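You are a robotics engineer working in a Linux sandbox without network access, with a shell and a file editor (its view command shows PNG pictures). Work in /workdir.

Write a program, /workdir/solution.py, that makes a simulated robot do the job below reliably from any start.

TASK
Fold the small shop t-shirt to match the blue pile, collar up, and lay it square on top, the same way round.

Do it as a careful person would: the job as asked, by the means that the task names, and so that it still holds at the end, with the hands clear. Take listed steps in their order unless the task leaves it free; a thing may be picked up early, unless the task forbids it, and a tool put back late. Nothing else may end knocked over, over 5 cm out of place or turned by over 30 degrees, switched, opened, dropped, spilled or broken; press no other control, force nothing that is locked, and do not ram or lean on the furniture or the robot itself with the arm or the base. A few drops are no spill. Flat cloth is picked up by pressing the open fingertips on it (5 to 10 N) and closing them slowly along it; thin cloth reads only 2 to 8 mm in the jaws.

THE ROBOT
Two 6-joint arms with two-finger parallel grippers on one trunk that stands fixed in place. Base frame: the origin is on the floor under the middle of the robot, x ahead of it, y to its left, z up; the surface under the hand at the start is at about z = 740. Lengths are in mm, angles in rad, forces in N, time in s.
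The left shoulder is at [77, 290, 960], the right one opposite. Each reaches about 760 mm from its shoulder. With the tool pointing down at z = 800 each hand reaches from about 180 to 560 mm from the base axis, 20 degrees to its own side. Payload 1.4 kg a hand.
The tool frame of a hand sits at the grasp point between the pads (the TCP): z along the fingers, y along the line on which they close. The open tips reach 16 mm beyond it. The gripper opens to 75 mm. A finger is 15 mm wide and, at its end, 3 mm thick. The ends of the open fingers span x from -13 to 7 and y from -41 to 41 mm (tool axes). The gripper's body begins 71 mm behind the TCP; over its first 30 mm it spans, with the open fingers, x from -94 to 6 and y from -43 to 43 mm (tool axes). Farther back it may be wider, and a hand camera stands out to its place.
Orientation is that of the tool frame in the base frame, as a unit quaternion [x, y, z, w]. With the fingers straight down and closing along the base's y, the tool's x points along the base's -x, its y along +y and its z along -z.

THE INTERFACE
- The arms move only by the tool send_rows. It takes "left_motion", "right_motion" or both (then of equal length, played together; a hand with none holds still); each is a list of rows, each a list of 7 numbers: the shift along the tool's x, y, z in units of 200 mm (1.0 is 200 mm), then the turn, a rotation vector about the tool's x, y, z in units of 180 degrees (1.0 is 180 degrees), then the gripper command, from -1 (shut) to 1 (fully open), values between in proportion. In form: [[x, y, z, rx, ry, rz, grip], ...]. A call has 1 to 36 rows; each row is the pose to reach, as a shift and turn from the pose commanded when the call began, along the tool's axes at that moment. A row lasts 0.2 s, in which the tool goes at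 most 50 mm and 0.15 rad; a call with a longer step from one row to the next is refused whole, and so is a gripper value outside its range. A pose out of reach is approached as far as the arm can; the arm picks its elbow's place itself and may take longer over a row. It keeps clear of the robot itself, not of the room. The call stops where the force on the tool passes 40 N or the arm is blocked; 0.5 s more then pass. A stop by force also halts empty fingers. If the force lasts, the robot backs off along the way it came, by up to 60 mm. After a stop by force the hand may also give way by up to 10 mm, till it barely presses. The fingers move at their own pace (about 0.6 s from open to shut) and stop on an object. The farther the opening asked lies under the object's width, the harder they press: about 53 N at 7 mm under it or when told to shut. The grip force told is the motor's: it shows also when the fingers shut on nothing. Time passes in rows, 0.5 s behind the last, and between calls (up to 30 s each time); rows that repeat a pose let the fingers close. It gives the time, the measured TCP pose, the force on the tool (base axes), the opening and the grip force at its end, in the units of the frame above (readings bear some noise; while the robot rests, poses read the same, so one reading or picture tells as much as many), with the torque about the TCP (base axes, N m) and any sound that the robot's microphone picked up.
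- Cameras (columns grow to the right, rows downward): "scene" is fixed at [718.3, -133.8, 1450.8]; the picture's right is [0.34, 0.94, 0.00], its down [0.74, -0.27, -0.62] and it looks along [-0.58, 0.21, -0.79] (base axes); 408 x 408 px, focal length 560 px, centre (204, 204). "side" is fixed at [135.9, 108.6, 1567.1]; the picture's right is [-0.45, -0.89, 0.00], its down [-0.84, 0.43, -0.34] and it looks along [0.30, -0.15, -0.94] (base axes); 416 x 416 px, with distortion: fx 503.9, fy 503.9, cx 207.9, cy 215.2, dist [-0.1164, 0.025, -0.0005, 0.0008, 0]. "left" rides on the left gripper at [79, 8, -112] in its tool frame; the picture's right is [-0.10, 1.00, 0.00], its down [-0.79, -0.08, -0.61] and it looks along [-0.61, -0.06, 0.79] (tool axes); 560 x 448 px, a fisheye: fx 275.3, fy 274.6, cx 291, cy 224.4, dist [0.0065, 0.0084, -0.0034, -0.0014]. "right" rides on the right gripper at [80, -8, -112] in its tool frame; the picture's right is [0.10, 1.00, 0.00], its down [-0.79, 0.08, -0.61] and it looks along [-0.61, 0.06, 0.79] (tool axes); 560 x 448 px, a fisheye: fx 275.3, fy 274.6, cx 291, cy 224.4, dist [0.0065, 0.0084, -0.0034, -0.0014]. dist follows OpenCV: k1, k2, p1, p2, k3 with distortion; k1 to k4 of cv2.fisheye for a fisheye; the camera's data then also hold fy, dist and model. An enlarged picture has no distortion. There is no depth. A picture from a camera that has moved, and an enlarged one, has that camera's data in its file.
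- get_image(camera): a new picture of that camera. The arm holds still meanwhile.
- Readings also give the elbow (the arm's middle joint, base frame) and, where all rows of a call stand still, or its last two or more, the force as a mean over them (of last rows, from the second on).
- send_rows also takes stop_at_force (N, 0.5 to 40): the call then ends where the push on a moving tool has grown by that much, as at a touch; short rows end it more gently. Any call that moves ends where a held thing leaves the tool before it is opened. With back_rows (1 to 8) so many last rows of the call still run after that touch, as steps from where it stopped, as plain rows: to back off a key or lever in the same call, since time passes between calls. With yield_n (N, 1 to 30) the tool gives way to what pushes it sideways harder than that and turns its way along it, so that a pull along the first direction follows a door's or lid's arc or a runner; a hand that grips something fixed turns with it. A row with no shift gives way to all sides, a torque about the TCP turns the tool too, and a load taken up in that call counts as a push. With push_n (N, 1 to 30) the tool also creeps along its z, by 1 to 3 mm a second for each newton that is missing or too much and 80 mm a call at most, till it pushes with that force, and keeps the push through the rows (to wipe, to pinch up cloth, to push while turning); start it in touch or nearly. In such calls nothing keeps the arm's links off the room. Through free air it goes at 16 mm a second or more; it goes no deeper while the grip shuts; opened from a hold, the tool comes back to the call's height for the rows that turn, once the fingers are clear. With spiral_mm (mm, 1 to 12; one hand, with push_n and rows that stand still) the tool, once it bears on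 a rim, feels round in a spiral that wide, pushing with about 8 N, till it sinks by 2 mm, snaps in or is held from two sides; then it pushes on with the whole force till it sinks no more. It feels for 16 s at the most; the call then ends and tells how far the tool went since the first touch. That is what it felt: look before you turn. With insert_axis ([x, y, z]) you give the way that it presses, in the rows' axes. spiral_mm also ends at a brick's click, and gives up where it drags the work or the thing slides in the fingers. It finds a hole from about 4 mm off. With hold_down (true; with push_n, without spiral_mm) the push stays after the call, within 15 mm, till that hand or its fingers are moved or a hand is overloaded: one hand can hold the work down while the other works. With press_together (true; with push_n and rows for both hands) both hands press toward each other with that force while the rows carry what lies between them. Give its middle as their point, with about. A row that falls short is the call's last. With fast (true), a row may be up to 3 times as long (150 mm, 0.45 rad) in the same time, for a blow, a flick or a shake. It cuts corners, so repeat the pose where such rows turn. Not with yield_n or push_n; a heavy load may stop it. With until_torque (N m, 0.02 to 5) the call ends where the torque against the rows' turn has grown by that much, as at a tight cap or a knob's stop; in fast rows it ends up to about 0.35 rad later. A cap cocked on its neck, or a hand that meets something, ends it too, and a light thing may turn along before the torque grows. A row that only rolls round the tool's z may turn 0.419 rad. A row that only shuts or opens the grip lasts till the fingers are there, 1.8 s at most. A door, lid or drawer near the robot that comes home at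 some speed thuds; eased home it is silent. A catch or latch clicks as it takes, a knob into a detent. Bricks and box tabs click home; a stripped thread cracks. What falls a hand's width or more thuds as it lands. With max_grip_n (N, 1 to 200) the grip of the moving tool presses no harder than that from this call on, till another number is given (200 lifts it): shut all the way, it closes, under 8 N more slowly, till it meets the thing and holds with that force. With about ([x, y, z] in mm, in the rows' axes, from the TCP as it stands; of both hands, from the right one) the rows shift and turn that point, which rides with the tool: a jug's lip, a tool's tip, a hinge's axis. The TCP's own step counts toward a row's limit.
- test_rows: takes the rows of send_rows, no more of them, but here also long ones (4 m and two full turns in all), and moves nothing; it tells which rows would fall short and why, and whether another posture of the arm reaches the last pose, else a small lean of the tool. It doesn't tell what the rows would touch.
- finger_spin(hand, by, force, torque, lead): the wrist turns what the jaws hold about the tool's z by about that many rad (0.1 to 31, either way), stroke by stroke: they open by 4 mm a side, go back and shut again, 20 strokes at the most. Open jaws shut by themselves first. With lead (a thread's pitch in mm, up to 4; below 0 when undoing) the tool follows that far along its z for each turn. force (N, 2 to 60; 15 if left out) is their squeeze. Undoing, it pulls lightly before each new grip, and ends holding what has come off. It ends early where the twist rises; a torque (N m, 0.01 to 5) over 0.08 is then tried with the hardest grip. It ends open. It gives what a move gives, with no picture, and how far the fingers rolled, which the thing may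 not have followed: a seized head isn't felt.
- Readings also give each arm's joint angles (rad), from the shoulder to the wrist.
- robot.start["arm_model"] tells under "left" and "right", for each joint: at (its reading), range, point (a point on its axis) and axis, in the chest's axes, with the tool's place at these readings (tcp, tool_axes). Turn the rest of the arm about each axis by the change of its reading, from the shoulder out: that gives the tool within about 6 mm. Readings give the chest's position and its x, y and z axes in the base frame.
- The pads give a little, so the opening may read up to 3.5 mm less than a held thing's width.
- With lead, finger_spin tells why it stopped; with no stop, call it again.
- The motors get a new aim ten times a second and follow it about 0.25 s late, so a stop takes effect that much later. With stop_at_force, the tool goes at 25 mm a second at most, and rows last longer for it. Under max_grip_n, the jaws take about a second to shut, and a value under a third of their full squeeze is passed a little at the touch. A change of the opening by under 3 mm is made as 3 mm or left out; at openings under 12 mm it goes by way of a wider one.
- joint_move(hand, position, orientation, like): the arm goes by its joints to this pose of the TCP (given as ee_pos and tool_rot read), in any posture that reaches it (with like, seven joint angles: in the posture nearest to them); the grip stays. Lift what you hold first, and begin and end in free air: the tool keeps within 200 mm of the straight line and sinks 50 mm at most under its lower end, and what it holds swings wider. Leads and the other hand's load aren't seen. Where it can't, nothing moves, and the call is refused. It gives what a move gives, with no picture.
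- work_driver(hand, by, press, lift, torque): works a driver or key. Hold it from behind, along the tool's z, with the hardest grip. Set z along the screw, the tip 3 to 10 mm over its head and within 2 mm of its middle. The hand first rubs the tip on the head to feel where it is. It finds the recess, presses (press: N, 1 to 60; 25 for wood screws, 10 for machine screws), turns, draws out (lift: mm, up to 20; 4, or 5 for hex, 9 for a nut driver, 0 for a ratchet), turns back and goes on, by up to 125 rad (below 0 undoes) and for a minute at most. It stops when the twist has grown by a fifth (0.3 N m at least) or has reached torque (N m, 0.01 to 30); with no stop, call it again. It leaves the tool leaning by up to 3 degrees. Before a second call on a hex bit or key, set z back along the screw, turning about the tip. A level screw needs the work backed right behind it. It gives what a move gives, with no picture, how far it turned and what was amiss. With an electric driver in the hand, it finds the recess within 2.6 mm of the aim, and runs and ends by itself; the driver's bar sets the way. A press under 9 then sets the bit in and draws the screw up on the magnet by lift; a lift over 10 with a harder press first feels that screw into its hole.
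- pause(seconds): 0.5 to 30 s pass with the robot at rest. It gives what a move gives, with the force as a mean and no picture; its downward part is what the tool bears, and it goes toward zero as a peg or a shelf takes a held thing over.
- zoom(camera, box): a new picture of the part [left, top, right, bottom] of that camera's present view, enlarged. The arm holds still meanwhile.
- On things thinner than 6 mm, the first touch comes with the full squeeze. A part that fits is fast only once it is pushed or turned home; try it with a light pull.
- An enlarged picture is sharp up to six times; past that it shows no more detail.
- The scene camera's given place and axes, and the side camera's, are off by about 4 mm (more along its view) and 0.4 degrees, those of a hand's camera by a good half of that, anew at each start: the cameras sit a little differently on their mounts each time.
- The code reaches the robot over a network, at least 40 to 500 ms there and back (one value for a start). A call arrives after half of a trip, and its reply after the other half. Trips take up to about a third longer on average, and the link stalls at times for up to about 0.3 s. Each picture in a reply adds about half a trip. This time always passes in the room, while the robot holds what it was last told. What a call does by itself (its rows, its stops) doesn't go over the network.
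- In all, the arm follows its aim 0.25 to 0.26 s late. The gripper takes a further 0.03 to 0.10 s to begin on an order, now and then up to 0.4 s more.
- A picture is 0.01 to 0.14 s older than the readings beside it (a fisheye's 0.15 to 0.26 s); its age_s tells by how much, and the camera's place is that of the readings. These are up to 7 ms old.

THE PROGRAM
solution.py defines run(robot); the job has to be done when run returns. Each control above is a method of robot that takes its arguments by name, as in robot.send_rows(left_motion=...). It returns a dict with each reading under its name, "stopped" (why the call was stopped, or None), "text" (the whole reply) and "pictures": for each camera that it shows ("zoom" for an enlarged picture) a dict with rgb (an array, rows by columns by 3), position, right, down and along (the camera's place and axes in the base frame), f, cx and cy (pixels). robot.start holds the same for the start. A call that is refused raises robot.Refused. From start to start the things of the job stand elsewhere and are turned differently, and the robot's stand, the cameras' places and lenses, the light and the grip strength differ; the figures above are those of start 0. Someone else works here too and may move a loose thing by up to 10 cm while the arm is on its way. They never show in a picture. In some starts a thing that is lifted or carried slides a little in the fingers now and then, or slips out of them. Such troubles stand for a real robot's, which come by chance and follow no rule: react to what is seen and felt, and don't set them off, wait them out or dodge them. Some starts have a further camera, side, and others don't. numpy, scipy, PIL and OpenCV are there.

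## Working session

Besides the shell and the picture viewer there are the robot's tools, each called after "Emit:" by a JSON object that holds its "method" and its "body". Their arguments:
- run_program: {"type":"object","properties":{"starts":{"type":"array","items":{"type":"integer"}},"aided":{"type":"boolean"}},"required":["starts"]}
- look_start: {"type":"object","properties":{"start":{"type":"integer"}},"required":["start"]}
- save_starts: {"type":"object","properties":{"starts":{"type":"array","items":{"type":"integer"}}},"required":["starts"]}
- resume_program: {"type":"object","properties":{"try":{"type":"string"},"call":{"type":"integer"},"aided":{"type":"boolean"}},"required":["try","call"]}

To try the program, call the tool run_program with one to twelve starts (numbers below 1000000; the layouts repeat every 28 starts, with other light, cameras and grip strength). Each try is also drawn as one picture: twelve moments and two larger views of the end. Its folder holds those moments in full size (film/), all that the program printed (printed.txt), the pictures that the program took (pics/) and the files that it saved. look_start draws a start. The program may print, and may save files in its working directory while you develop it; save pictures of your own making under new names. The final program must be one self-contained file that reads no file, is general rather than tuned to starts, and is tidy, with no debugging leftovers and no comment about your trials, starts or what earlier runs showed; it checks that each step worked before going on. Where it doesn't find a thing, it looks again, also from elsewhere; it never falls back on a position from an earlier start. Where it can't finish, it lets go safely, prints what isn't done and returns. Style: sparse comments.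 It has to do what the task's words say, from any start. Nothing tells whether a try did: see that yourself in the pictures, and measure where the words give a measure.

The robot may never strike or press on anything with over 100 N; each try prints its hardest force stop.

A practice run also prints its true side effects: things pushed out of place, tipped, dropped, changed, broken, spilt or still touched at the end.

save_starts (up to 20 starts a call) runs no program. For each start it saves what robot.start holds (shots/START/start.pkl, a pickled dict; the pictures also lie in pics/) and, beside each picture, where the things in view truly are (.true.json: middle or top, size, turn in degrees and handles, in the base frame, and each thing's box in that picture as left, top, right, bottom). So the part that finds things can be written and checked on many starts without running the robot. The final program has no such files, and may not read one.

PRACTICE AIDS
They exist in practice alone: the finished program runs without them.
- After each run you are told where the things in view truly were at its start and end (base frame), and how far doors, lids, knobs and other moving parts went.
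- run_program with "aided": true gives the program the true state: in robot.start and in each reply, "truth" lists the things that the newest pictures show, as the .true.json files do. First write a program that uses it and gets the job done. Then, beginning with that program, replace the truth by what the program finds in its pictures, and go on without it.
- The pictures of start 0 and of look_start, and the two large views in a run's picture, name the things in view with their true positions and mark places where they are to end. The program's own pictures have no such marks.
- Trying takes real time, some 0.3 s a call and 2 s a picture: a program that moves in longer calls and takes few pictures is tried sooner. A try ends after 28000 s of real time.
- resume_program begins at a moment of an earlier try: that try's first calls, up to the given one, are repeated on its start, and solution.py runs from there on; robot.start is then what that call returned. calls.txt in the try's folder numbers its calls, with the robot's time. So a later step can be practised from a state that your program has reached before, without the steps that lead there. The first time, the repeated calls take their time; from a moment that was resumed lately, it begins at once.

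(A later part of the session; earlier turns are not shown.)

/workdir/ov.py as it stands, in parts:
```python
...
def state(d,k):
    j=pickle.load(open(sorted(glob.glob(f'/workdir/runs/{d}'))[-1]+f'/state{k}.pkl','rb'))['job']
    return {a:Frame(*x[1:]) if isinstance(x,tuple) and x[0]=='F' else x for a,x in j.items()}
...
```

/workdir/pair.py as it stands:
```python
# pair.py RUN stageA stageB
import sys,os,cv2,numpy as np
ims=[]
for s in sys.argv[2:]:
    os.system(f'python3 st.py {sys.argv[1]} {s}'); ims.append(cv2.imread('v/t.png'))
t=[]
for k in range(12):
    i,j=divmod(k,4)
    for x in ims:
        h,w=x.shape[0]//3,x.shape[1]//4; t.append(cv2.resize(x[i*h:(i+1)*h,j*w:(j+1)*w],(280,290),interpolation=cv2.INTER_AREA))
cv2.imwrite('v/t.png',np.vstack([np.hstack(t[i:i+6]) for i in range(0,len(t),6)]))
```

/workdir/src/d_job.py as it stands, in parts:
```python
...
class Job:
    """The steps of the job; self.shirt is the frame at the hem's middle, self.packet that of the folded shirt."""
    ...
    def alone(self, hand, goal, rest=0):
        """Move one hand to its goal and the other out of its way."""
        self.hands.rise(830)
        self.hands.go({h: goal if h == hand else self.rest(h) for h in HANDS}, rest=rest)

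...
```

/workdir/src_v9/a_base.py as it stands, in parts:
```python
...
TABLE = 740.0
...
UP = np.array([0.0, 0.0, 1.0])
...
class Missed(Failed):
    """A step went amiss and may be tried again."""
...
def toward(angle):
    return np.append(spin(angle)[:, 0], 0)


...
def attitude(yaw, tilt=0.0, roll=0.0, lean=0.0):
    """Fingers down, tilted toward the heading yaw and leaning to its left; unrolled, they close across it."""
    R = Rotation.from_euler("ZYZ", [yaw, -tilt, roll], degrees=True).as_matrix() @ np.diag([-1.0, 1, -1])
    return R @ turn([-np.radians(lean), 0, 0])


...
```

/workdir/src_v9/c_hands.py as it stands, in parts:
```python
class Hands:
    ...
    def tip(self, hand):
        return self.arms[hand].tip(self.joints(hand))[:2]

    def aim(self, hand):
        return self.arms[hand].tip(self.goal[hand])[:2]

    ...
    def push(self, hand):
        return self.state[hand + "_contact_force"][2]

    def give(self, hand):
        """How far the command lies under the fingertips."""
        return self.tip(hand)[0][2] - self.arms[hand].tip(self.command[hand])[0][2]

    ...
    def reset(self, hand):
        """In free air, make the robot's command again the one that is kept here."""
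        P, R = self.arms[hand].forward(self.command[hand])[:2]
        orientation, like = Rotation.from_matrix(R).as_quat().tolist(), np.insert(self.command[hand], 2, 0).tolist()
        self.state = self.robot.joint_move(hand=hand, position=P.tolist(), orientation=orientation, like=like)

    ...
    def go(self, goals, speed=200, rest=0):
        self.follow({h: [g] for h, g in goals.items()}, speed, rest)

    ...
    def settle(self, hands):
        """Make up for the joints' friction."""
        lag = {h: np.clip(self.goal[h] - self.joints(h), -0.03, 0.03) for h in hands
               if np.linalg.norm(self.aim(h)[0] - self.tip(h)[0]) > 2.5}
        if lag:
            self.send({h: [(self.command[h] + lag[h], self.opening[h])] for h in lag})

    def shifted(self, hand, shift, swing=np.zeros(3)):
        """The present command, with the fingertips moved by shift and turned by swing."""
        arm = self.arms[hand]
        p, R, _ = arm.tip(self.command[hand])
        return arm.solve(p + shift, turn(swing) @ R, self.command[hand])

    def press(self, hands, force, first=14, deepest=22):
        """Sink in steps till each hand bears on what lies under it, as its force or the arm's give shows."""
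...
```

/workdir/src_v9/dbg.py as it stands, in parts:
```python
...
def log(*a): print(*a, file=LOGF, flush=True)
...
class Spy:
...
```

```bash
cd /workdir && sed -n 168p runs/078_start695/log.txt | cut -c150-400; sed -n 262,274p runs/078_start695/calls.txt | cut -c1-260; grep -h "  skim" runs/07[678]_*/log.txt | grep -v stopped | cut -c1-150; grep -h "out of reach" runs/*/log.txt | cut -c1-260 | sort | uniq | head -20
```

```text
w the measured one #271 t=393/2557 r tip=[ 320. -182.  754.] err=[0. 0. 0.] cmd=[0. 0. 0.] rerr=[0. 0. 0.] F=[-2. -0.  0.] w=47.3
262 384.2 s send_rows
263 385.2 s send_rows
264 386.2 s send_rows
265 387.0 s send_rows
266 388.0 s send_rows
267 389.0 s send_rows
268 390.0 s send_rows
269 391.0 s send_rows
270 391.9 s send_rows
271 393.1 s send_rows
272 394.2 s send_rows
273 395.8 s send_rows
274 396.6 s joint_move
  skim  #224 t=336/2083 r tip=[392. -89. 754.] err=[ -4.  29. -12.] cmd=[-7.  2. -3.] rerr=[-0. -1.  0.] F=[ 1. -0.  3.] w=47.0
  skim  #250 t=499/2946 r tip=[ 515. -103.  755.] err=[  5.  23. -11.] cmd=[ -2.  10. -10.] rerr=[-0. -1. -0.] F=[-6. -3.  4.] w=49.2
  skim  #251 t=443/2812 r tip=[ 551. -228.  759.] err=[ 7. 28. -7.] cmd=[-2. 12. -7.] rerr=[-0. -2.  1.] F=[ 7. -6.  4.] w=47.6
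  skim  #242 t=422/2748 r tip=[461. -55. 757.] err=[-3. 23. -9.] cmd=[ -4.   3. -12.] rerr=[ 1. -0.  0.] F=[-2. -2.  3.] w=48.0
  skim  #219 t=330/2341 r tip=[ 444. -125.  759.] err=[ 6. 21. -7.] cmd=[ 3.  5. -8.] rerr=[ 1. -1.  1.] F=[-6. -2.  2.] w=47.9
  skim  #243 t=387/2508 r tip=[442. -99. 750.] err=[  2.  24. -16.] cmd=[-1.  3. -4.] rerr=[ 0. -1.  1.] F=[-2. -1.  1.] w=49.0
  skim  #221 t=386/2405 r tip=[ 434. -132.  754.] err=[ -2.  31. -12.] cmd=[ 1.  6. -4.] rerr=[-1. -0.  1.] F=[-2.  1.  2.] w=47.9
  skim  #262 t=426/2694 r tip=[ 521. -142.  751.] err=[ 11.  20. -15.] cmd=[ 0. 10. -9.] rerr=[-0. -2.  1.] F=[-7. -4.  4.] w=48.0
  skim  #231 t=352/2380 r tip=[448.  -7. 759.] err=[ 5. 25. -7.] cmd=[-3.  5. -9.] rerr=[-0. -0. -1.] F=[-5. -3.  2.] w=48.0
  skim  #259 t=466/3002 r tip=[ 545. -191.  755.] err=[  6.  26. -10.] cmd=[ -1.   8. -10.] rerr=[-0.  0. -1.] F=[-6. -2.  5.] w=46.9
  skim  #262 t=376/2685 r tip=[ 547. -180.  748.] err=[  8.  20. -18.] cmd=[  0.   7. -10.] rerr=[ 0. -0. -0.] F=[-7. -2.  4.] w=48.0
  skim  #256 t=378/2597 r tip=[ 551. -171.  755.] err=[  7.  23. -11.] cmd=[  0.   6. -12.] rerr=[-0.  0. -1.] F=[-7. -2.  3.] w=48.0
  skim  #223 t=339/2480 r tip=[397. -89. 753.] err=[ -4.  27. -13.] cmd=[-7.  4. -3.] rerr=[-0. -1.  0.] F=[ 1. -1.  1.] w=46.8
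  skim  #253 t=446/2803 r tip=[ 550. -227.  757.] err=[ 6. 22. -9.] cmd=[ -2.  12. -10.] rerr=[-0. -1.  0.] F=[-4. -1.  3.] w=47.6
  skim  #220 t=334/2290 r tip=[ 442. -119.  757.] err=[ 8. 29. -9.] cmd=[ 0.  4. -4.] rerr=[-0. -3.  2.] F=[-1. -1.  2.] w=47.1
  skim  #257 t=464/2915 r tip=[ 542. -192.  756.] err=[  7.  20. -10.] cmd=[ -1.   8. -10.] rerr=[ 0.  0. -1.] F=[-7. -2.  3.] w=46.9
  skim  #266 t=385/2823 r tip=[ 523. -145.  747.] err=[  6.  18. -19.] cmd=[ 2.  7. -8.] rerr=[ 0.  1. -0.] F=[-6. -2.  2.] w=47.7
  skim  #250 t=386/2778 r tip=[ 548. -172.  755.] err=[ 10.  19. -11.] cmd=[ -2.   9. -10.] rerr=[ 0. -0. -1.] F=[-7. -4.  4.] w=49.2
  skim  #233 t=365/2689 r tip=[332.   8. 759.] err=[-0. 22. -7.] cmd=[ 1.  7. -5.] rerr=[ 1. -0.  0.] F=[-4. -4.  3.] w=49.3
  skim  #243 t=405/2840 r tip=[326.  43. 751.] err=[ -2.  23. -15.] cmd=[-3.  7. -5.] rerr=[ 0. -0.  0.] F=[-3. -5.  4.] w=47.6
  skim  #220 t=352/2723 r tip=[380.  -1. 756.] err=[ -4.  23. -10.] cmd=[-1.  7. -6.] rerr=[ 0.  0. -0.] F=[-5. -4.  4.] w=49.3
  skim  #223 t=346/2310 r tip=[ 411. -117.  756.] err=[ -5.  20. -10.] cmd=[-14.  14.  -3.] rerr=[-1. -2. -0.] F=[ 6. -2.  2.] w=48.1
  skim  #234 t=385/2637 r tip=[380. -95. 756.] err=[ -1.  21. -10.] cmd=[-3.  5. -3.] rerr=[ 0. -1.  1.] F=[ 1. -1.  1.] w=49.4
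  skim  #218 t=327/2309 r tip=[416. -90. 757.] err=[ 9. 22. -9.] cmd=[ 1.  4. -5.] rerr=[ 0.  0. -1.] F=[-4. -2.  3.] w=48.0
  skim  #231 t=369/2445 r tip=[298. -73. 758.] err=[-5. 19. -8.] cmd=[-4.  3. -3.] rerr=[ 0. -1.  1.] F=[1. 0. 2.] w=47.0
  skim  #249 t=360/2279 r tip=[ 316. -184.  751.] err=[  5.  23. -15.] cmd=[-4.  7. -4.] rerr=[-0. -1.  0.] F=[ 0. -5.  6.] w=48.5
  skim  #245 t=394/2534 r tip=[301.  19. 751.] err=[ -8.  31. -14.] cmd=[-7.  6. -3.] rerr=[-0. -2.  1.] F=[-2. -0.  1.] w=47.5
  skim  #243 t=379/2390 r tip=[386.  -1. 755.] err=[  1.  24. -11.] cmd=[-3.  7. -7.] rerr=[-0.  0. -1.] F=[-4. -4.  3.] w=49.3
  skim  #232 t=352/2223 r tip=[387. -48. 758.] err=[ 0. 28. -7.] cmd=[ 1.  3. -8.] rerr=[ 1.  0. -0.] F=[-5. -2.  3.] w=48.9
  skim  #238 t=379/2470 r tip=[ 312. -150.  756.] err=[  2.  21. -10.] cmd=[-4.  5. -4.] rerr=[ 0. -1. -0.] F=[ 1. -1.  1.] w=46.8
  skim  #237 t=364/2335 r tip=[ 359. -128.  758.] err=[-1. 33. -8.] cmd=[-3.  5. -3.] rerr=[-0. -2.  2.] F=[ 1. -0.  0.] w=47.9
  skim  #257 t=418/2678 r tip=[ 322. -109.  755.] err=[  0.  22. -11.] cmd=[-6.  6. -4.] rerr=[ 0. -2.  1.] F=[ 1. -2.  2.] w=48.1
  skim  #251 t=428/2797 r tip=[312.   7. 757.] err=[-5. 27. -9.] cmd=[-2.  6. -4.] rerr=[ 0. -0. -0.] F=[-3. -3.  3.] w=47.5
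  skim  #297 t=418/2628 r tip=[ 319. -173.  756.] err=[ -1.  26. -10.] cmd=[-9. 11. -2.] rerr=[-1. -2.  1.] F=[ 2. -1.  0.] w=49.0
  skim  #256 t=415/2655 r tip=[339. -28. 755.] err=[ -8.  41. -11.] cmd=[-0.  3. -4.] rerr=[ 0. -1.  1.] F=[-2. -1.  2.] w=46.2
  skim  #260 t=404/2490 r tip=[ 545. -166.  752.] err=[ 11.  23. -14.] cmd=[ -2.   8. -10.] rerr=[ 0. -2.  1.] F=[-8. -3.  4.] w=47.4
  >> 131 ["left hand out of reach, approached as far as the arm can: row 4 (row 4: the arm would meet the robot's body; short by 7.0 mm and 0.052 rad)"]
  >> 132 ["left hand out of reach, approached as far as the arm can: row 4 (row 4: the arm would meet the robot's body; short by 7.0 mm and 0.052 rad)"]
  >> 137 ["left hand out of reach, approached as far as the arm can: row 1 (row 1: the arm would meet the robot's body; short by 5.0 mm and 0.035 rad)"]
  >> 141 ["left hand out of reach, approached as far as the arm can: row 3 (row 3: the arm would meet the robot's body; short by 4.0 mm and 0.035 rad)"]
  >> 158 ["left hand out of reach, approached as far as the arm can: row 3 (row 3: the arm would meet the robot's body; short by 4.0 mm and 0.0 rad)"]
  >> 2 ["right hand out of reach, approached as far as the arm can: row 5 (row 5: the arm would meet the robot's body; short by 21.0 mm and 0.0 rad)"]
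  >> 204 ["right hand out of reach, approached as far as the arm can: row 2 (row 2: the arm would meet the robot's body; short by 5.0 mm and 0.0 rad)"]
  >> 271 ["right hand out of reach, approached as far as the arm can: row 18 (row 18: the arm would meet the robot's body; short by 3.0 mm and 0.0 rad)"]
  >> 273 ["right hand out of reach, approached as far as the arm can: row 1 (row 1: the arm would meet the robot's body; short by 19.0 mm and 0.0 rad)"]
  >> 283 ["right hand out of reach, approached as far as the arm can: row 20 (row 20: the arm would meet the robot's body; short by 5.0 mm and 0.052 rad)"]
  >> 32 ['left hand out of reach, approached as far as the arm can: row 15 (row 15: the arm would meet the other arm; short by 12.0 mm and 0.0 rad)']
  >> 44 ['left hand out of reach, approached as far as the arm can: row 3 (row 3: the arm would meet the other arm; short by 7.0 mm and 0.087 rad)', 'right hand out of reach, approached as far as the arm can: row 3 (row 3: the arm would meet the other arm; sho
  >> 49 ['right hand out of reach, approached as far as the arm can: row 1 (row 1: the arm would meet the other arm; short by 15.0 mm and 0.0 rad)']
  CLEAR a pose was out of reach
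  MISSED a pose was out of reach
<run_path>.Missed: a pose was out of reach
left hand out of reach, approached as far as the arm can: row 6 (row 6: the arm can't take that pose from this posture; short by 20.0 mm and 0.0 rad)
right hand out of reach, approached as far as the arm can: row 1 (row 1: joint 6 at its end (1 is at the shoulder); short by 0.0 mm and 0.105 rad)
right hand out of reach, approached as far as the arm can: row 6 (row 6: joint 6 at its end (1 is at the shoulder); short by 0.0 mm and 0.087 rad)
```

```bash
cd /workdir && python3 pair.py 078 turned end; for s in 672 696 686; do sed -n '/== 9.5/,$p' runs/078_start$s/log.txt | grep -vE "^    st|agree|search" | cut -c1-175 | head -34; echo; done
```

```text
== 9.5 draw the shirt up to the pile
  press  #201 t=325/2215 r tip=[384.  60. 754.] err=[ 4.  3. -6.] cmd=[ -4.  -3. -24.] rerr=[ 1. -1.  0.] F=[1. 0. 6.] w=49.7
  slide [(array([272.,  -2.]), array([-8., -9.]))]
  packet pic69 (291,2)@19.2 [239.  218.6]
   true (299,1)@17.1 size 223x195 neck [106.  -4.] hem [104.  14.  69. -18.] z 751 top 775
-- 9.5 call 211 t=336/2352 pics 69 shirt (47,-57)@12.6 packet (291,2)@19.2 pile (314,-369)@21.4
== 10 find the pile again
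  print [-55.6   3.2]
-- 10 call 217 t=353/2373 pics 72 shirt (47,-57)@12.6 packet (291,2)@19.2 pile (314,-367)@21.3
== 11 lay the shirt on the pile
  refit pic73 (-30, -100) [ 296. -102.] -> [1. 5.] 1.4 [238. 217.]
  reach 105
  settle #225 t=363/2386 r tip=[305. -92. 764.] err=[ 3. -1. -2.] cmd=[-4.  3. -5.] rerr=[-0. -0. -0.] F=[ 0. -0.  1.] w=47.0
  press  #227 t=365/2402 r tip=[305. -92. 757.] err=[ 3.  0. -8.] cmd=[ -4.   2. -12.] rerr=[ 0. -0. -0.] F=[-0. -3.  7.] w=46.9
  skim  #231 t=369/2445 r tip=[298. -73. 758.] err=[-5. 19. -8.] cmd=[-4.  3. -3.] rerr=[ 0. -1.  1.] F=[1. 0. 2.] w=47.0
  close  #232 t=371/2480 r tip=[297. -68. 757.] err=[-5. 24. -9.] cmd=[ -3.  -1. -11.] rerr=[ 2. -0.  0.] F=[-1. -2.  5.] w=8.3
  reach 105
  grip [-18. -73.] size [238.  217.3] before true (298,-2)@16.9 size 217x198 neck [106.  -3.] hem [105.  17.  70. -16.] z 752 top 784
  carry #236 t=375/2549 r tip=[ 276. -199.  858.] err=[-4.  4. -7.] cmd=[ 4. -4.  7.] rerr=[1. 1. 0.] F=[-0.  1. -3.] w=7.8
  creep [0. 1. 1.] 
  creep [-1. -1.  1.] 
  creep [0. 1. 5.] 
  creep [-7.  1.  2.] 
  creep [-1.  1.  1.] 
  creep [-2.  1.  1.] 
  creep [ 6. -4.  6.] 
  settle #244 t=387/2751 r tip=[ 339. -446.  801.] err=[ 6. -4.  1.] cmd=[-2. -3. -9.] rerr=[-1. -1.  0.] F=[ 0. -0.  3.] w=7.7
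-- 11 call 246 t=390/2793 pics 79 shirt (47,-57)@12.6 packet (288,7)@20.6 pile (314,-367)@21.3
== 12 see that it lies square
  reach 113
  reach 103
  reach 108
  reach 137
  MISSED the shirt does not lie square on the pile

== 9.5 draw the shirt up to the pile
  press  #224 t=370/2422 r tip=[384.  34. 747.] err=[  4.   2. -13.] cmd=[ -4.  -2. -21.] rerr=[ 1. -1.  0.] F=[-1. -3.  4.] w=49.8
  slide [(array([314.,  10.]), array([-4.,  1.]))]
  packet pic73 (342,22)@368.5 [233.1 211.8]
   true (344,20)@7.2 size 227x193 neck [118.  17.] hem [ 92.  23.  95. -27.] z 752 top 776
-- 9.5 call 233 t=380/2539 pics 73 shirt (57,-90)@13.8 packet (342,22)@368.5 pile (360,-383)@7.5
== 10 find the pile again
  print [-57.5   1.9]
-- 10 call 239 t=395/2554 pics 76 shirt (57,-90)@13.8 packet (342,22)@368.5 pile (360,-382)@6.2
== 11 lay the shirt on the pile
  refit pic77 (-30, -100) [327. -82.] -> [3. 3.] 1.6 [235. 211.]
  reach 101
  settle #247 t=405/2567 r tip=[352. -69. 767.] err=[5. 0. 1.] cmd=[-6.  3. -7.] rerr=[ 0. -1. -0.] F=[ 1. -0.  2.] w=49.1
  press  #249 t=407/2576 r tip=[353. -67. 754.] err=[  6.   2. -12.] cmd=[ -7.   2. -11.] rerr=[ 1. -1.  0.] F=[-0. -3.  6.] w=49.1
  skim  #256 t=415/2655 r tip=[339. -28. 755.] err=[ -8.  41. -11.] cmd=[-0.  3. -4.] rerr=[ 0. -1.  1.] F=[-2. -1.  2.] w=46.2
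  close  #257 t=417/2695 r tip=[338. -26. 750.] err=[ -9.  43. -16.] cmd=[ 0.  2. -9.] rerr=[ 1. -1.  1.] F=[-4. -2.  4.] w=9.0
  reach 97
  grip [-12. -46.] size [235.3 210.9] before true (341,18)@6.1 size 212x197 neck [119.  18.] hem [ 95.  27.  98. -26.] z 753 top 788
  carry #261 t=422/2740 r tip=[ 344. -179.  857.] err=[-5.  4. -8.] cmd=[ 5. -4.  8.] rerr=[ 1.  2. -0.] F=[-0.  1. -3.] w=8.7
  creep [-2.  2. -2.] 
  creep [-0. -1.  1.] 
  creep [ 0. -1.  8.] 
  creep [-4.  1.  3.] 
  creep [ 0.  4. -0.] 
  creep [0. 0. 1.] 
  creep [10. -4.  6.] 
  settle #269 t=433/2844 r tip=[ 367. -436.  799.] err=[ 5. -3. -1.] cmd=[-8. -5. -7.] rerr=[-1. -1.  0.] F=[0. 0. 1.] w=8.7
-- 11 call 271 t=436/2873 pics 83 shirt (57,-90)@13.8 packet (342,26)@370.1 pile (360,-382)@6.2
== 12 see that it lies square
  reach 105
  reach 117
  reach 108
  reach 129
  print [-26.5 -13.5]

== 9.5 draw the shirt up to the pile
  press  #208 t=336/2221 r tip=[386. -41. 749.] err=[  5.   3. -11.] cmd=[ -5.  -3. -21.] rerr=[ 1. -1.  0.] F=[-1. -2.  6.] w=48.6
  slide [(array([291., -84.]), array([-10.,  -9.]))]
  packet pic69 (315,-80)@3.3 [233.3 217.2]
   true (320,-74)@4.0 size 227x210 neck [ 91. -18.] hem [113.  41. 109. -42.] z 752 top 780
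-- 9.5 call 218 t=348/2367 pics 69 shirt (58,21)@2.1 packet (315,-80)@3.3 pile (416,-471)@27.2
== 10 find the pile again
  print [-61.    1.6]
-- 10 call 224 t=362/2391 pics 72 shirt (58,21)@2.1 packet (315,-80)@3.3 pile (418,-469)@25.6
== 11 lay the shirt on the pile
  refit pic73 (-30, -100) [ 291. -182.] -> [1. 6.] 0.7 [229. 215.]
  reach 100
  settle #232 t=372/2408 r tip=[ 313. -171.  764.] err=[ 4. -0. -2.] cmd=[-5.  5. -4.] rerr=[-0. -1. -0.] F=[ 0. -1.  2.] w=49.7
  press  #234 t=374/2424 r tip=[ 314. -170.  755.] err=[  5.   1. -11.] cmd=[-5.  4. -9.] rerr=[ 0. -1. -0.] F=[-0. -3.  6.] w=49.7
  skim  #238 t=379/2470 r tip=[ 312. -150.  756.] err=[  2.  21. -10.] cmd=[-4.  5. -4.] rerr=[ 0. -1. -0.] F=[ 1. -1.  1.] w=46.8
  close  #239 t=381/2501 r tip=[ 312. -148.  752.] err=[  2.  23. -14.] cmd=[-4.  2. -9.] rerr=[ 1. -1. -0.] F=[-1. -2.  5.] w=8.7
  reach 100
  grip [ -8. -74.] size [228.5 215.5] before true (318,-76)@3.6 size 221x214 neck [ 93. -16.] hem [114.  44. 109. -44.] z 752 top 782
  carry #243 t=385/2562 r tip=[ 341. -311.  859.] err=[-3.  5. -6.] cmd=[ 3. -5.  6.] rerr=[ 1.  1. -1.] F=[-1.  2. -2.] w=8.6
  creep [1. 1. 2.] 
  creep [1. 1. 6.] 
  creep [-1. -2.  0.] 
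  creep [-0.  2.  0.] 
  creep [-2.  2.  0.] 
  creep [-0.  1.  1.] 
  creep [ 0. -1.  9.] 
  settle #251 t=397/2697 r tip=[ 454. -542.  802.] err=[ 1. -3.  2.] cmd=[ -2.  -5. -16.] rerr=[-0. -1.  0.] F=[1. 0. 2.] w=8.5
  strain 8.3 [ 476. -587.  892.] q [-31.  55.  40.  77.  86. -60.]
-- 11 call 253 t=400/2734 pics 79 shirt (58,21)@2.1 packet (314,-74)@4.0 pile (418,-469)@25.6
== 12 see that it lies square
  reach 116
  reach 114
  reach 110
  reach 117
```

View /workdir/v/t.png

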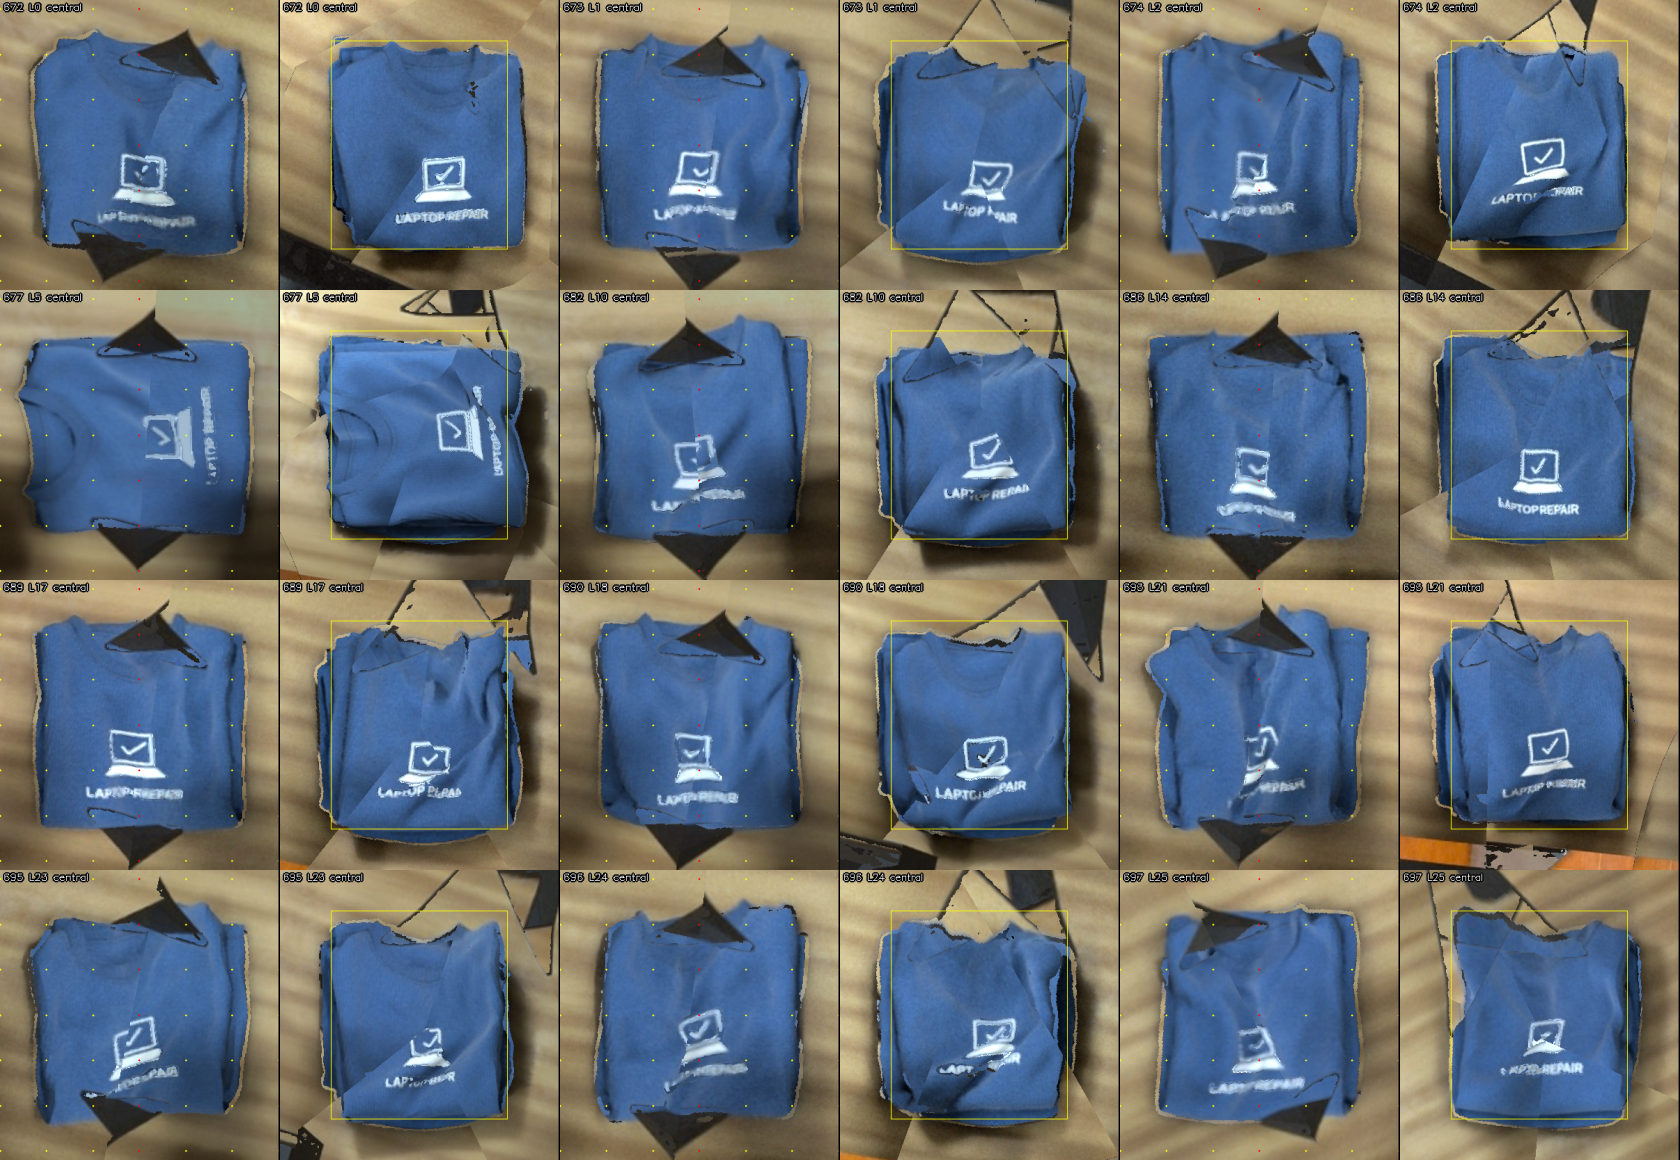

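```bash
cd /workdir && cat build.py; cat > src/e20.py <<'E'

def skim2(self, hand, direction, length):
    start = self.tip(hand)[0]
    for _ in range(10):
        left = length - (self.tip(hand)[0] - start) @ direction
        if left < 2.5:
            return
        lag = (self.arms[hand].tip(self.command[hand])[0] - self.tip(hand)[0]) @ direction
        lift = np.clip(max(min(self.push(hand) - 3, self.give(hand) - 2), self.push(hand) - 8, lag - 13), -2, 7)
        step = direction * np.clip(min(left, 19 - lag), 0, 7) + UP * lift
        self.send({hand: [(self.shifted(hand, step * t), self.opening[hand]) for t in (0.5, 1)]})
    raise Missed("the finger does not slide under the cloth")

def run(robot):
    J = Job(Spy(robot)); H = J.hands; hand = "right"; arm = J.arms[hand]
    trace = []
    old_send = H.send
    def send(rows):
        try: old_send(rows)
        finally: trace.append((H.tip(hand)[0], arm.tip(H.command[hand])[0], np.array(H.state["right_contact_force"])))
    H.send = send
    for x, y, a in ((320, -200, 14), (310, -170, 4), (345, -190, 9)):
      for mode in ("old", "ease", "lag", "both"):
        def before(z):
            R = attitude(a + 4, 0, lean=33)
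            return np.array([x, y, TABLE + z]) + 25.5 * R[:, 1], R, 48
        try:
            if H.tip(hand)[0][2] > 850: J.alone(hand, before(110))
            H.go({hand: before(50)}, rest=1)
            H.go({hand: before(16)}); H.settle([hand]); H.press([hand], 6, 10)
            del trace[:-1]
            H.send({hand: [(H.shifted(hand, max(H.give(hand) - (4 if mode in ("ease", "both") else 12), 0) * UP), 48)]})
            d = toward(a + 90)
            (H.skim if mode in ("old", "ease") else partial(skim2, H))(hand, d, 22)
        except Missed as m: log("missed", m)
        p0 = trace[0][0]
        log(f"{x} {mode:5}", " | ".join(f"{(p-p0)@d:.0f} z{(p-p0)[2]:.0f} l{(c-p)@d:.0f} g{(p-c)[2]:.0f} F{-F@d:.0f},{F[2]:.0f}" for p, c, F in trace))
        H.go({hand: (H.aim(hand)[0] + 30 * UP, H.aim(hand)[1])}); H.reset(hand)
E
python3 build.py e20
```

```text
import sys
# usage: build.py part part ...
open('solution.py','w').write(''.join(open(f'src/{f}.py').read() for f in ['a_base','b_view','c_hands','d_job','dbg']+sys.argv[1:]))
```

Emit:
{"method": "run_program", "body": {"starts": [690,675,679,687], "aided": true}}

```text
start 690: the program ran to its end; ended at 187 s after 168 calls; force stops 0; side effects: none; picture: runs/079_start690/film.png
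truly, at the start (base frame, mm): small shop t-shirt middle [459.0, 114.0, 742.0], its own corners (two of the hem, then the upper outer ends) [[189.0, -53.0, 742.0], [211.0, 311.0, 743.0], [602.0, 380.0, 743.0], [569.0, -168.0, 743.0]], the middle of its top edge [682.0, 100.0, 742.0], 100% lying open
truly, at the end (base frame, mm): small shop t-shirt middle [459.0, 114.0, 742.0], its own corners (two of the hem, then the upper outer ends) [[189.0, -53.0, 742.0], [211.0, 311.0, 743.0], [602.0, 380.0, 743.0], [569.0, -168.0, 743.0]], the middle of its top edge [682.0, 100.0, 742.0], 100% lying open; folded blue t-shirt middle [327.0, -435.0, 750.0], turned -80.0 degrees; folded blue t-shirt middle [316.0, -448.0, 771.0], turned -77.0 degrees

start 675: the program ran to its end; ended at 211 s after 180 calls; force stops 0; side effects: none; picture: runs/079_start675/film.png
truly, at the start (base frame, mm): small shop t-shirt middle [555.0, 155.0, 742.0], its own corners (two of the hem, then the upper outer ends) [[289.0, -19.0, 742.0], [301.0, 346.0, 743.0], [691.0, 425.0, 743.0], [673.0, -124.0, 743.0]], the middle of its top edge [779.0, 148.0, 742.0], 100% lying open
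truly, at the end (base frame, mm): small shop t-shirt middle [555.0, 155.0, 742.0], its own corners (two of the hem, then the upper outer ends) [[289.0, -19.0, 742.0], [301.0, 346.0, 743.0], [691.0, 425.0, 743.0], [673.0, -124.0, 743.0]], the middle of its top edge [779.0, 148.0, 742.0], 100% lying open; folded blue t-shirt middle [462.0, -398.0, 771.0], turned -114.0 degrees; folded blue t-shirt middle [472.0, -394.0, 750.0], turned -117.0 degrees

start 679: the program ran to its end; ended at 234 s after 187 calls; force stops 0; side effects: none; picture: runs/079_start679/film.png
truly, at the start (base frame, mm): small shop t-shirt middle [520.0, 143.0, 742.0], its own corners (two of the hem, then the upper outer ends) [[287.0, -73.0, 742.0], [238.0, 289.0, 743.0], [608.0, 433.0, 743.0], [683.0, -111.0, 743.0]], the middle of its top edge [742.0, 174.0, 742.0], 100% lying open; folded blue t-shirt middle [554.0, -400.0, 771.0], turned -82.0 degrees; folded blue t-shirt middle [565.0, -389.0, 750.0], turned -85.0 degrees
truly, at the end (base frame, mm): small shop t-shirt middle [520.0, 143.0, 742.0], its own corners (two of the hem, then the upper outer ends) [[287.0, -73.0, 742.0], [238.0, 289.0, 743.0], [608.0, 433.0, 743.0], [683.0, -111.0, 743.0]], the middle of its top edge [742.0, 174.0, 742.0], 100% lying open; folded blue t-shirt middle [554.0, -400.0, 771.0], turned -82.0 degrees; folded blue t-shirt middle [565.0, -389.0, 750.0], turned -85.0 degrees

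start 687: the program ran to its end; ended at 240 s after 172 calls; force stops 0; side effects: none; picture: runs/079_start687/film.png
truly, at the start (base frame, mm): small shop t-shirt middle [480.0, 123.0, 742.0], its own corners (two of the hem, then the upper outer ends) [[205.0, -36.0, 742.0], [237.0, 328.0, 743.0], [630.0, 386.0, 743.0], [582.0, -161.0, 743.0]], the middle of its top edge [703.0, 104.0, 742.0], 100% lying open; folded blue t-shirt middle [416.0, -401.0, 771.0], turned -114.0 degrees; folded blue t-shirt middle [426.0, -396.0, 750.0], turned -116.0 degrees
truly, at the end (base frame, mm): small shop t-shirt middle [480.0, 123.0, 742.0], its own corners (two of the hem, then the upper outer ends) [[205.0, -36.0, 742.0], [237.0, 328.0, 743.0], [630.0, 386.0, 743.0], [582.0, -161.0, 743.0]], the middle of its top edge [703.0, 104.0, 742.0], 100% lying open; folded blue t-shirt middle [416.0, -401.0, 771.0], turned -114.0 degrees; folded blue t-shirt middle [426.0, -396.0, 750.0], turned -116.0 degrees
```

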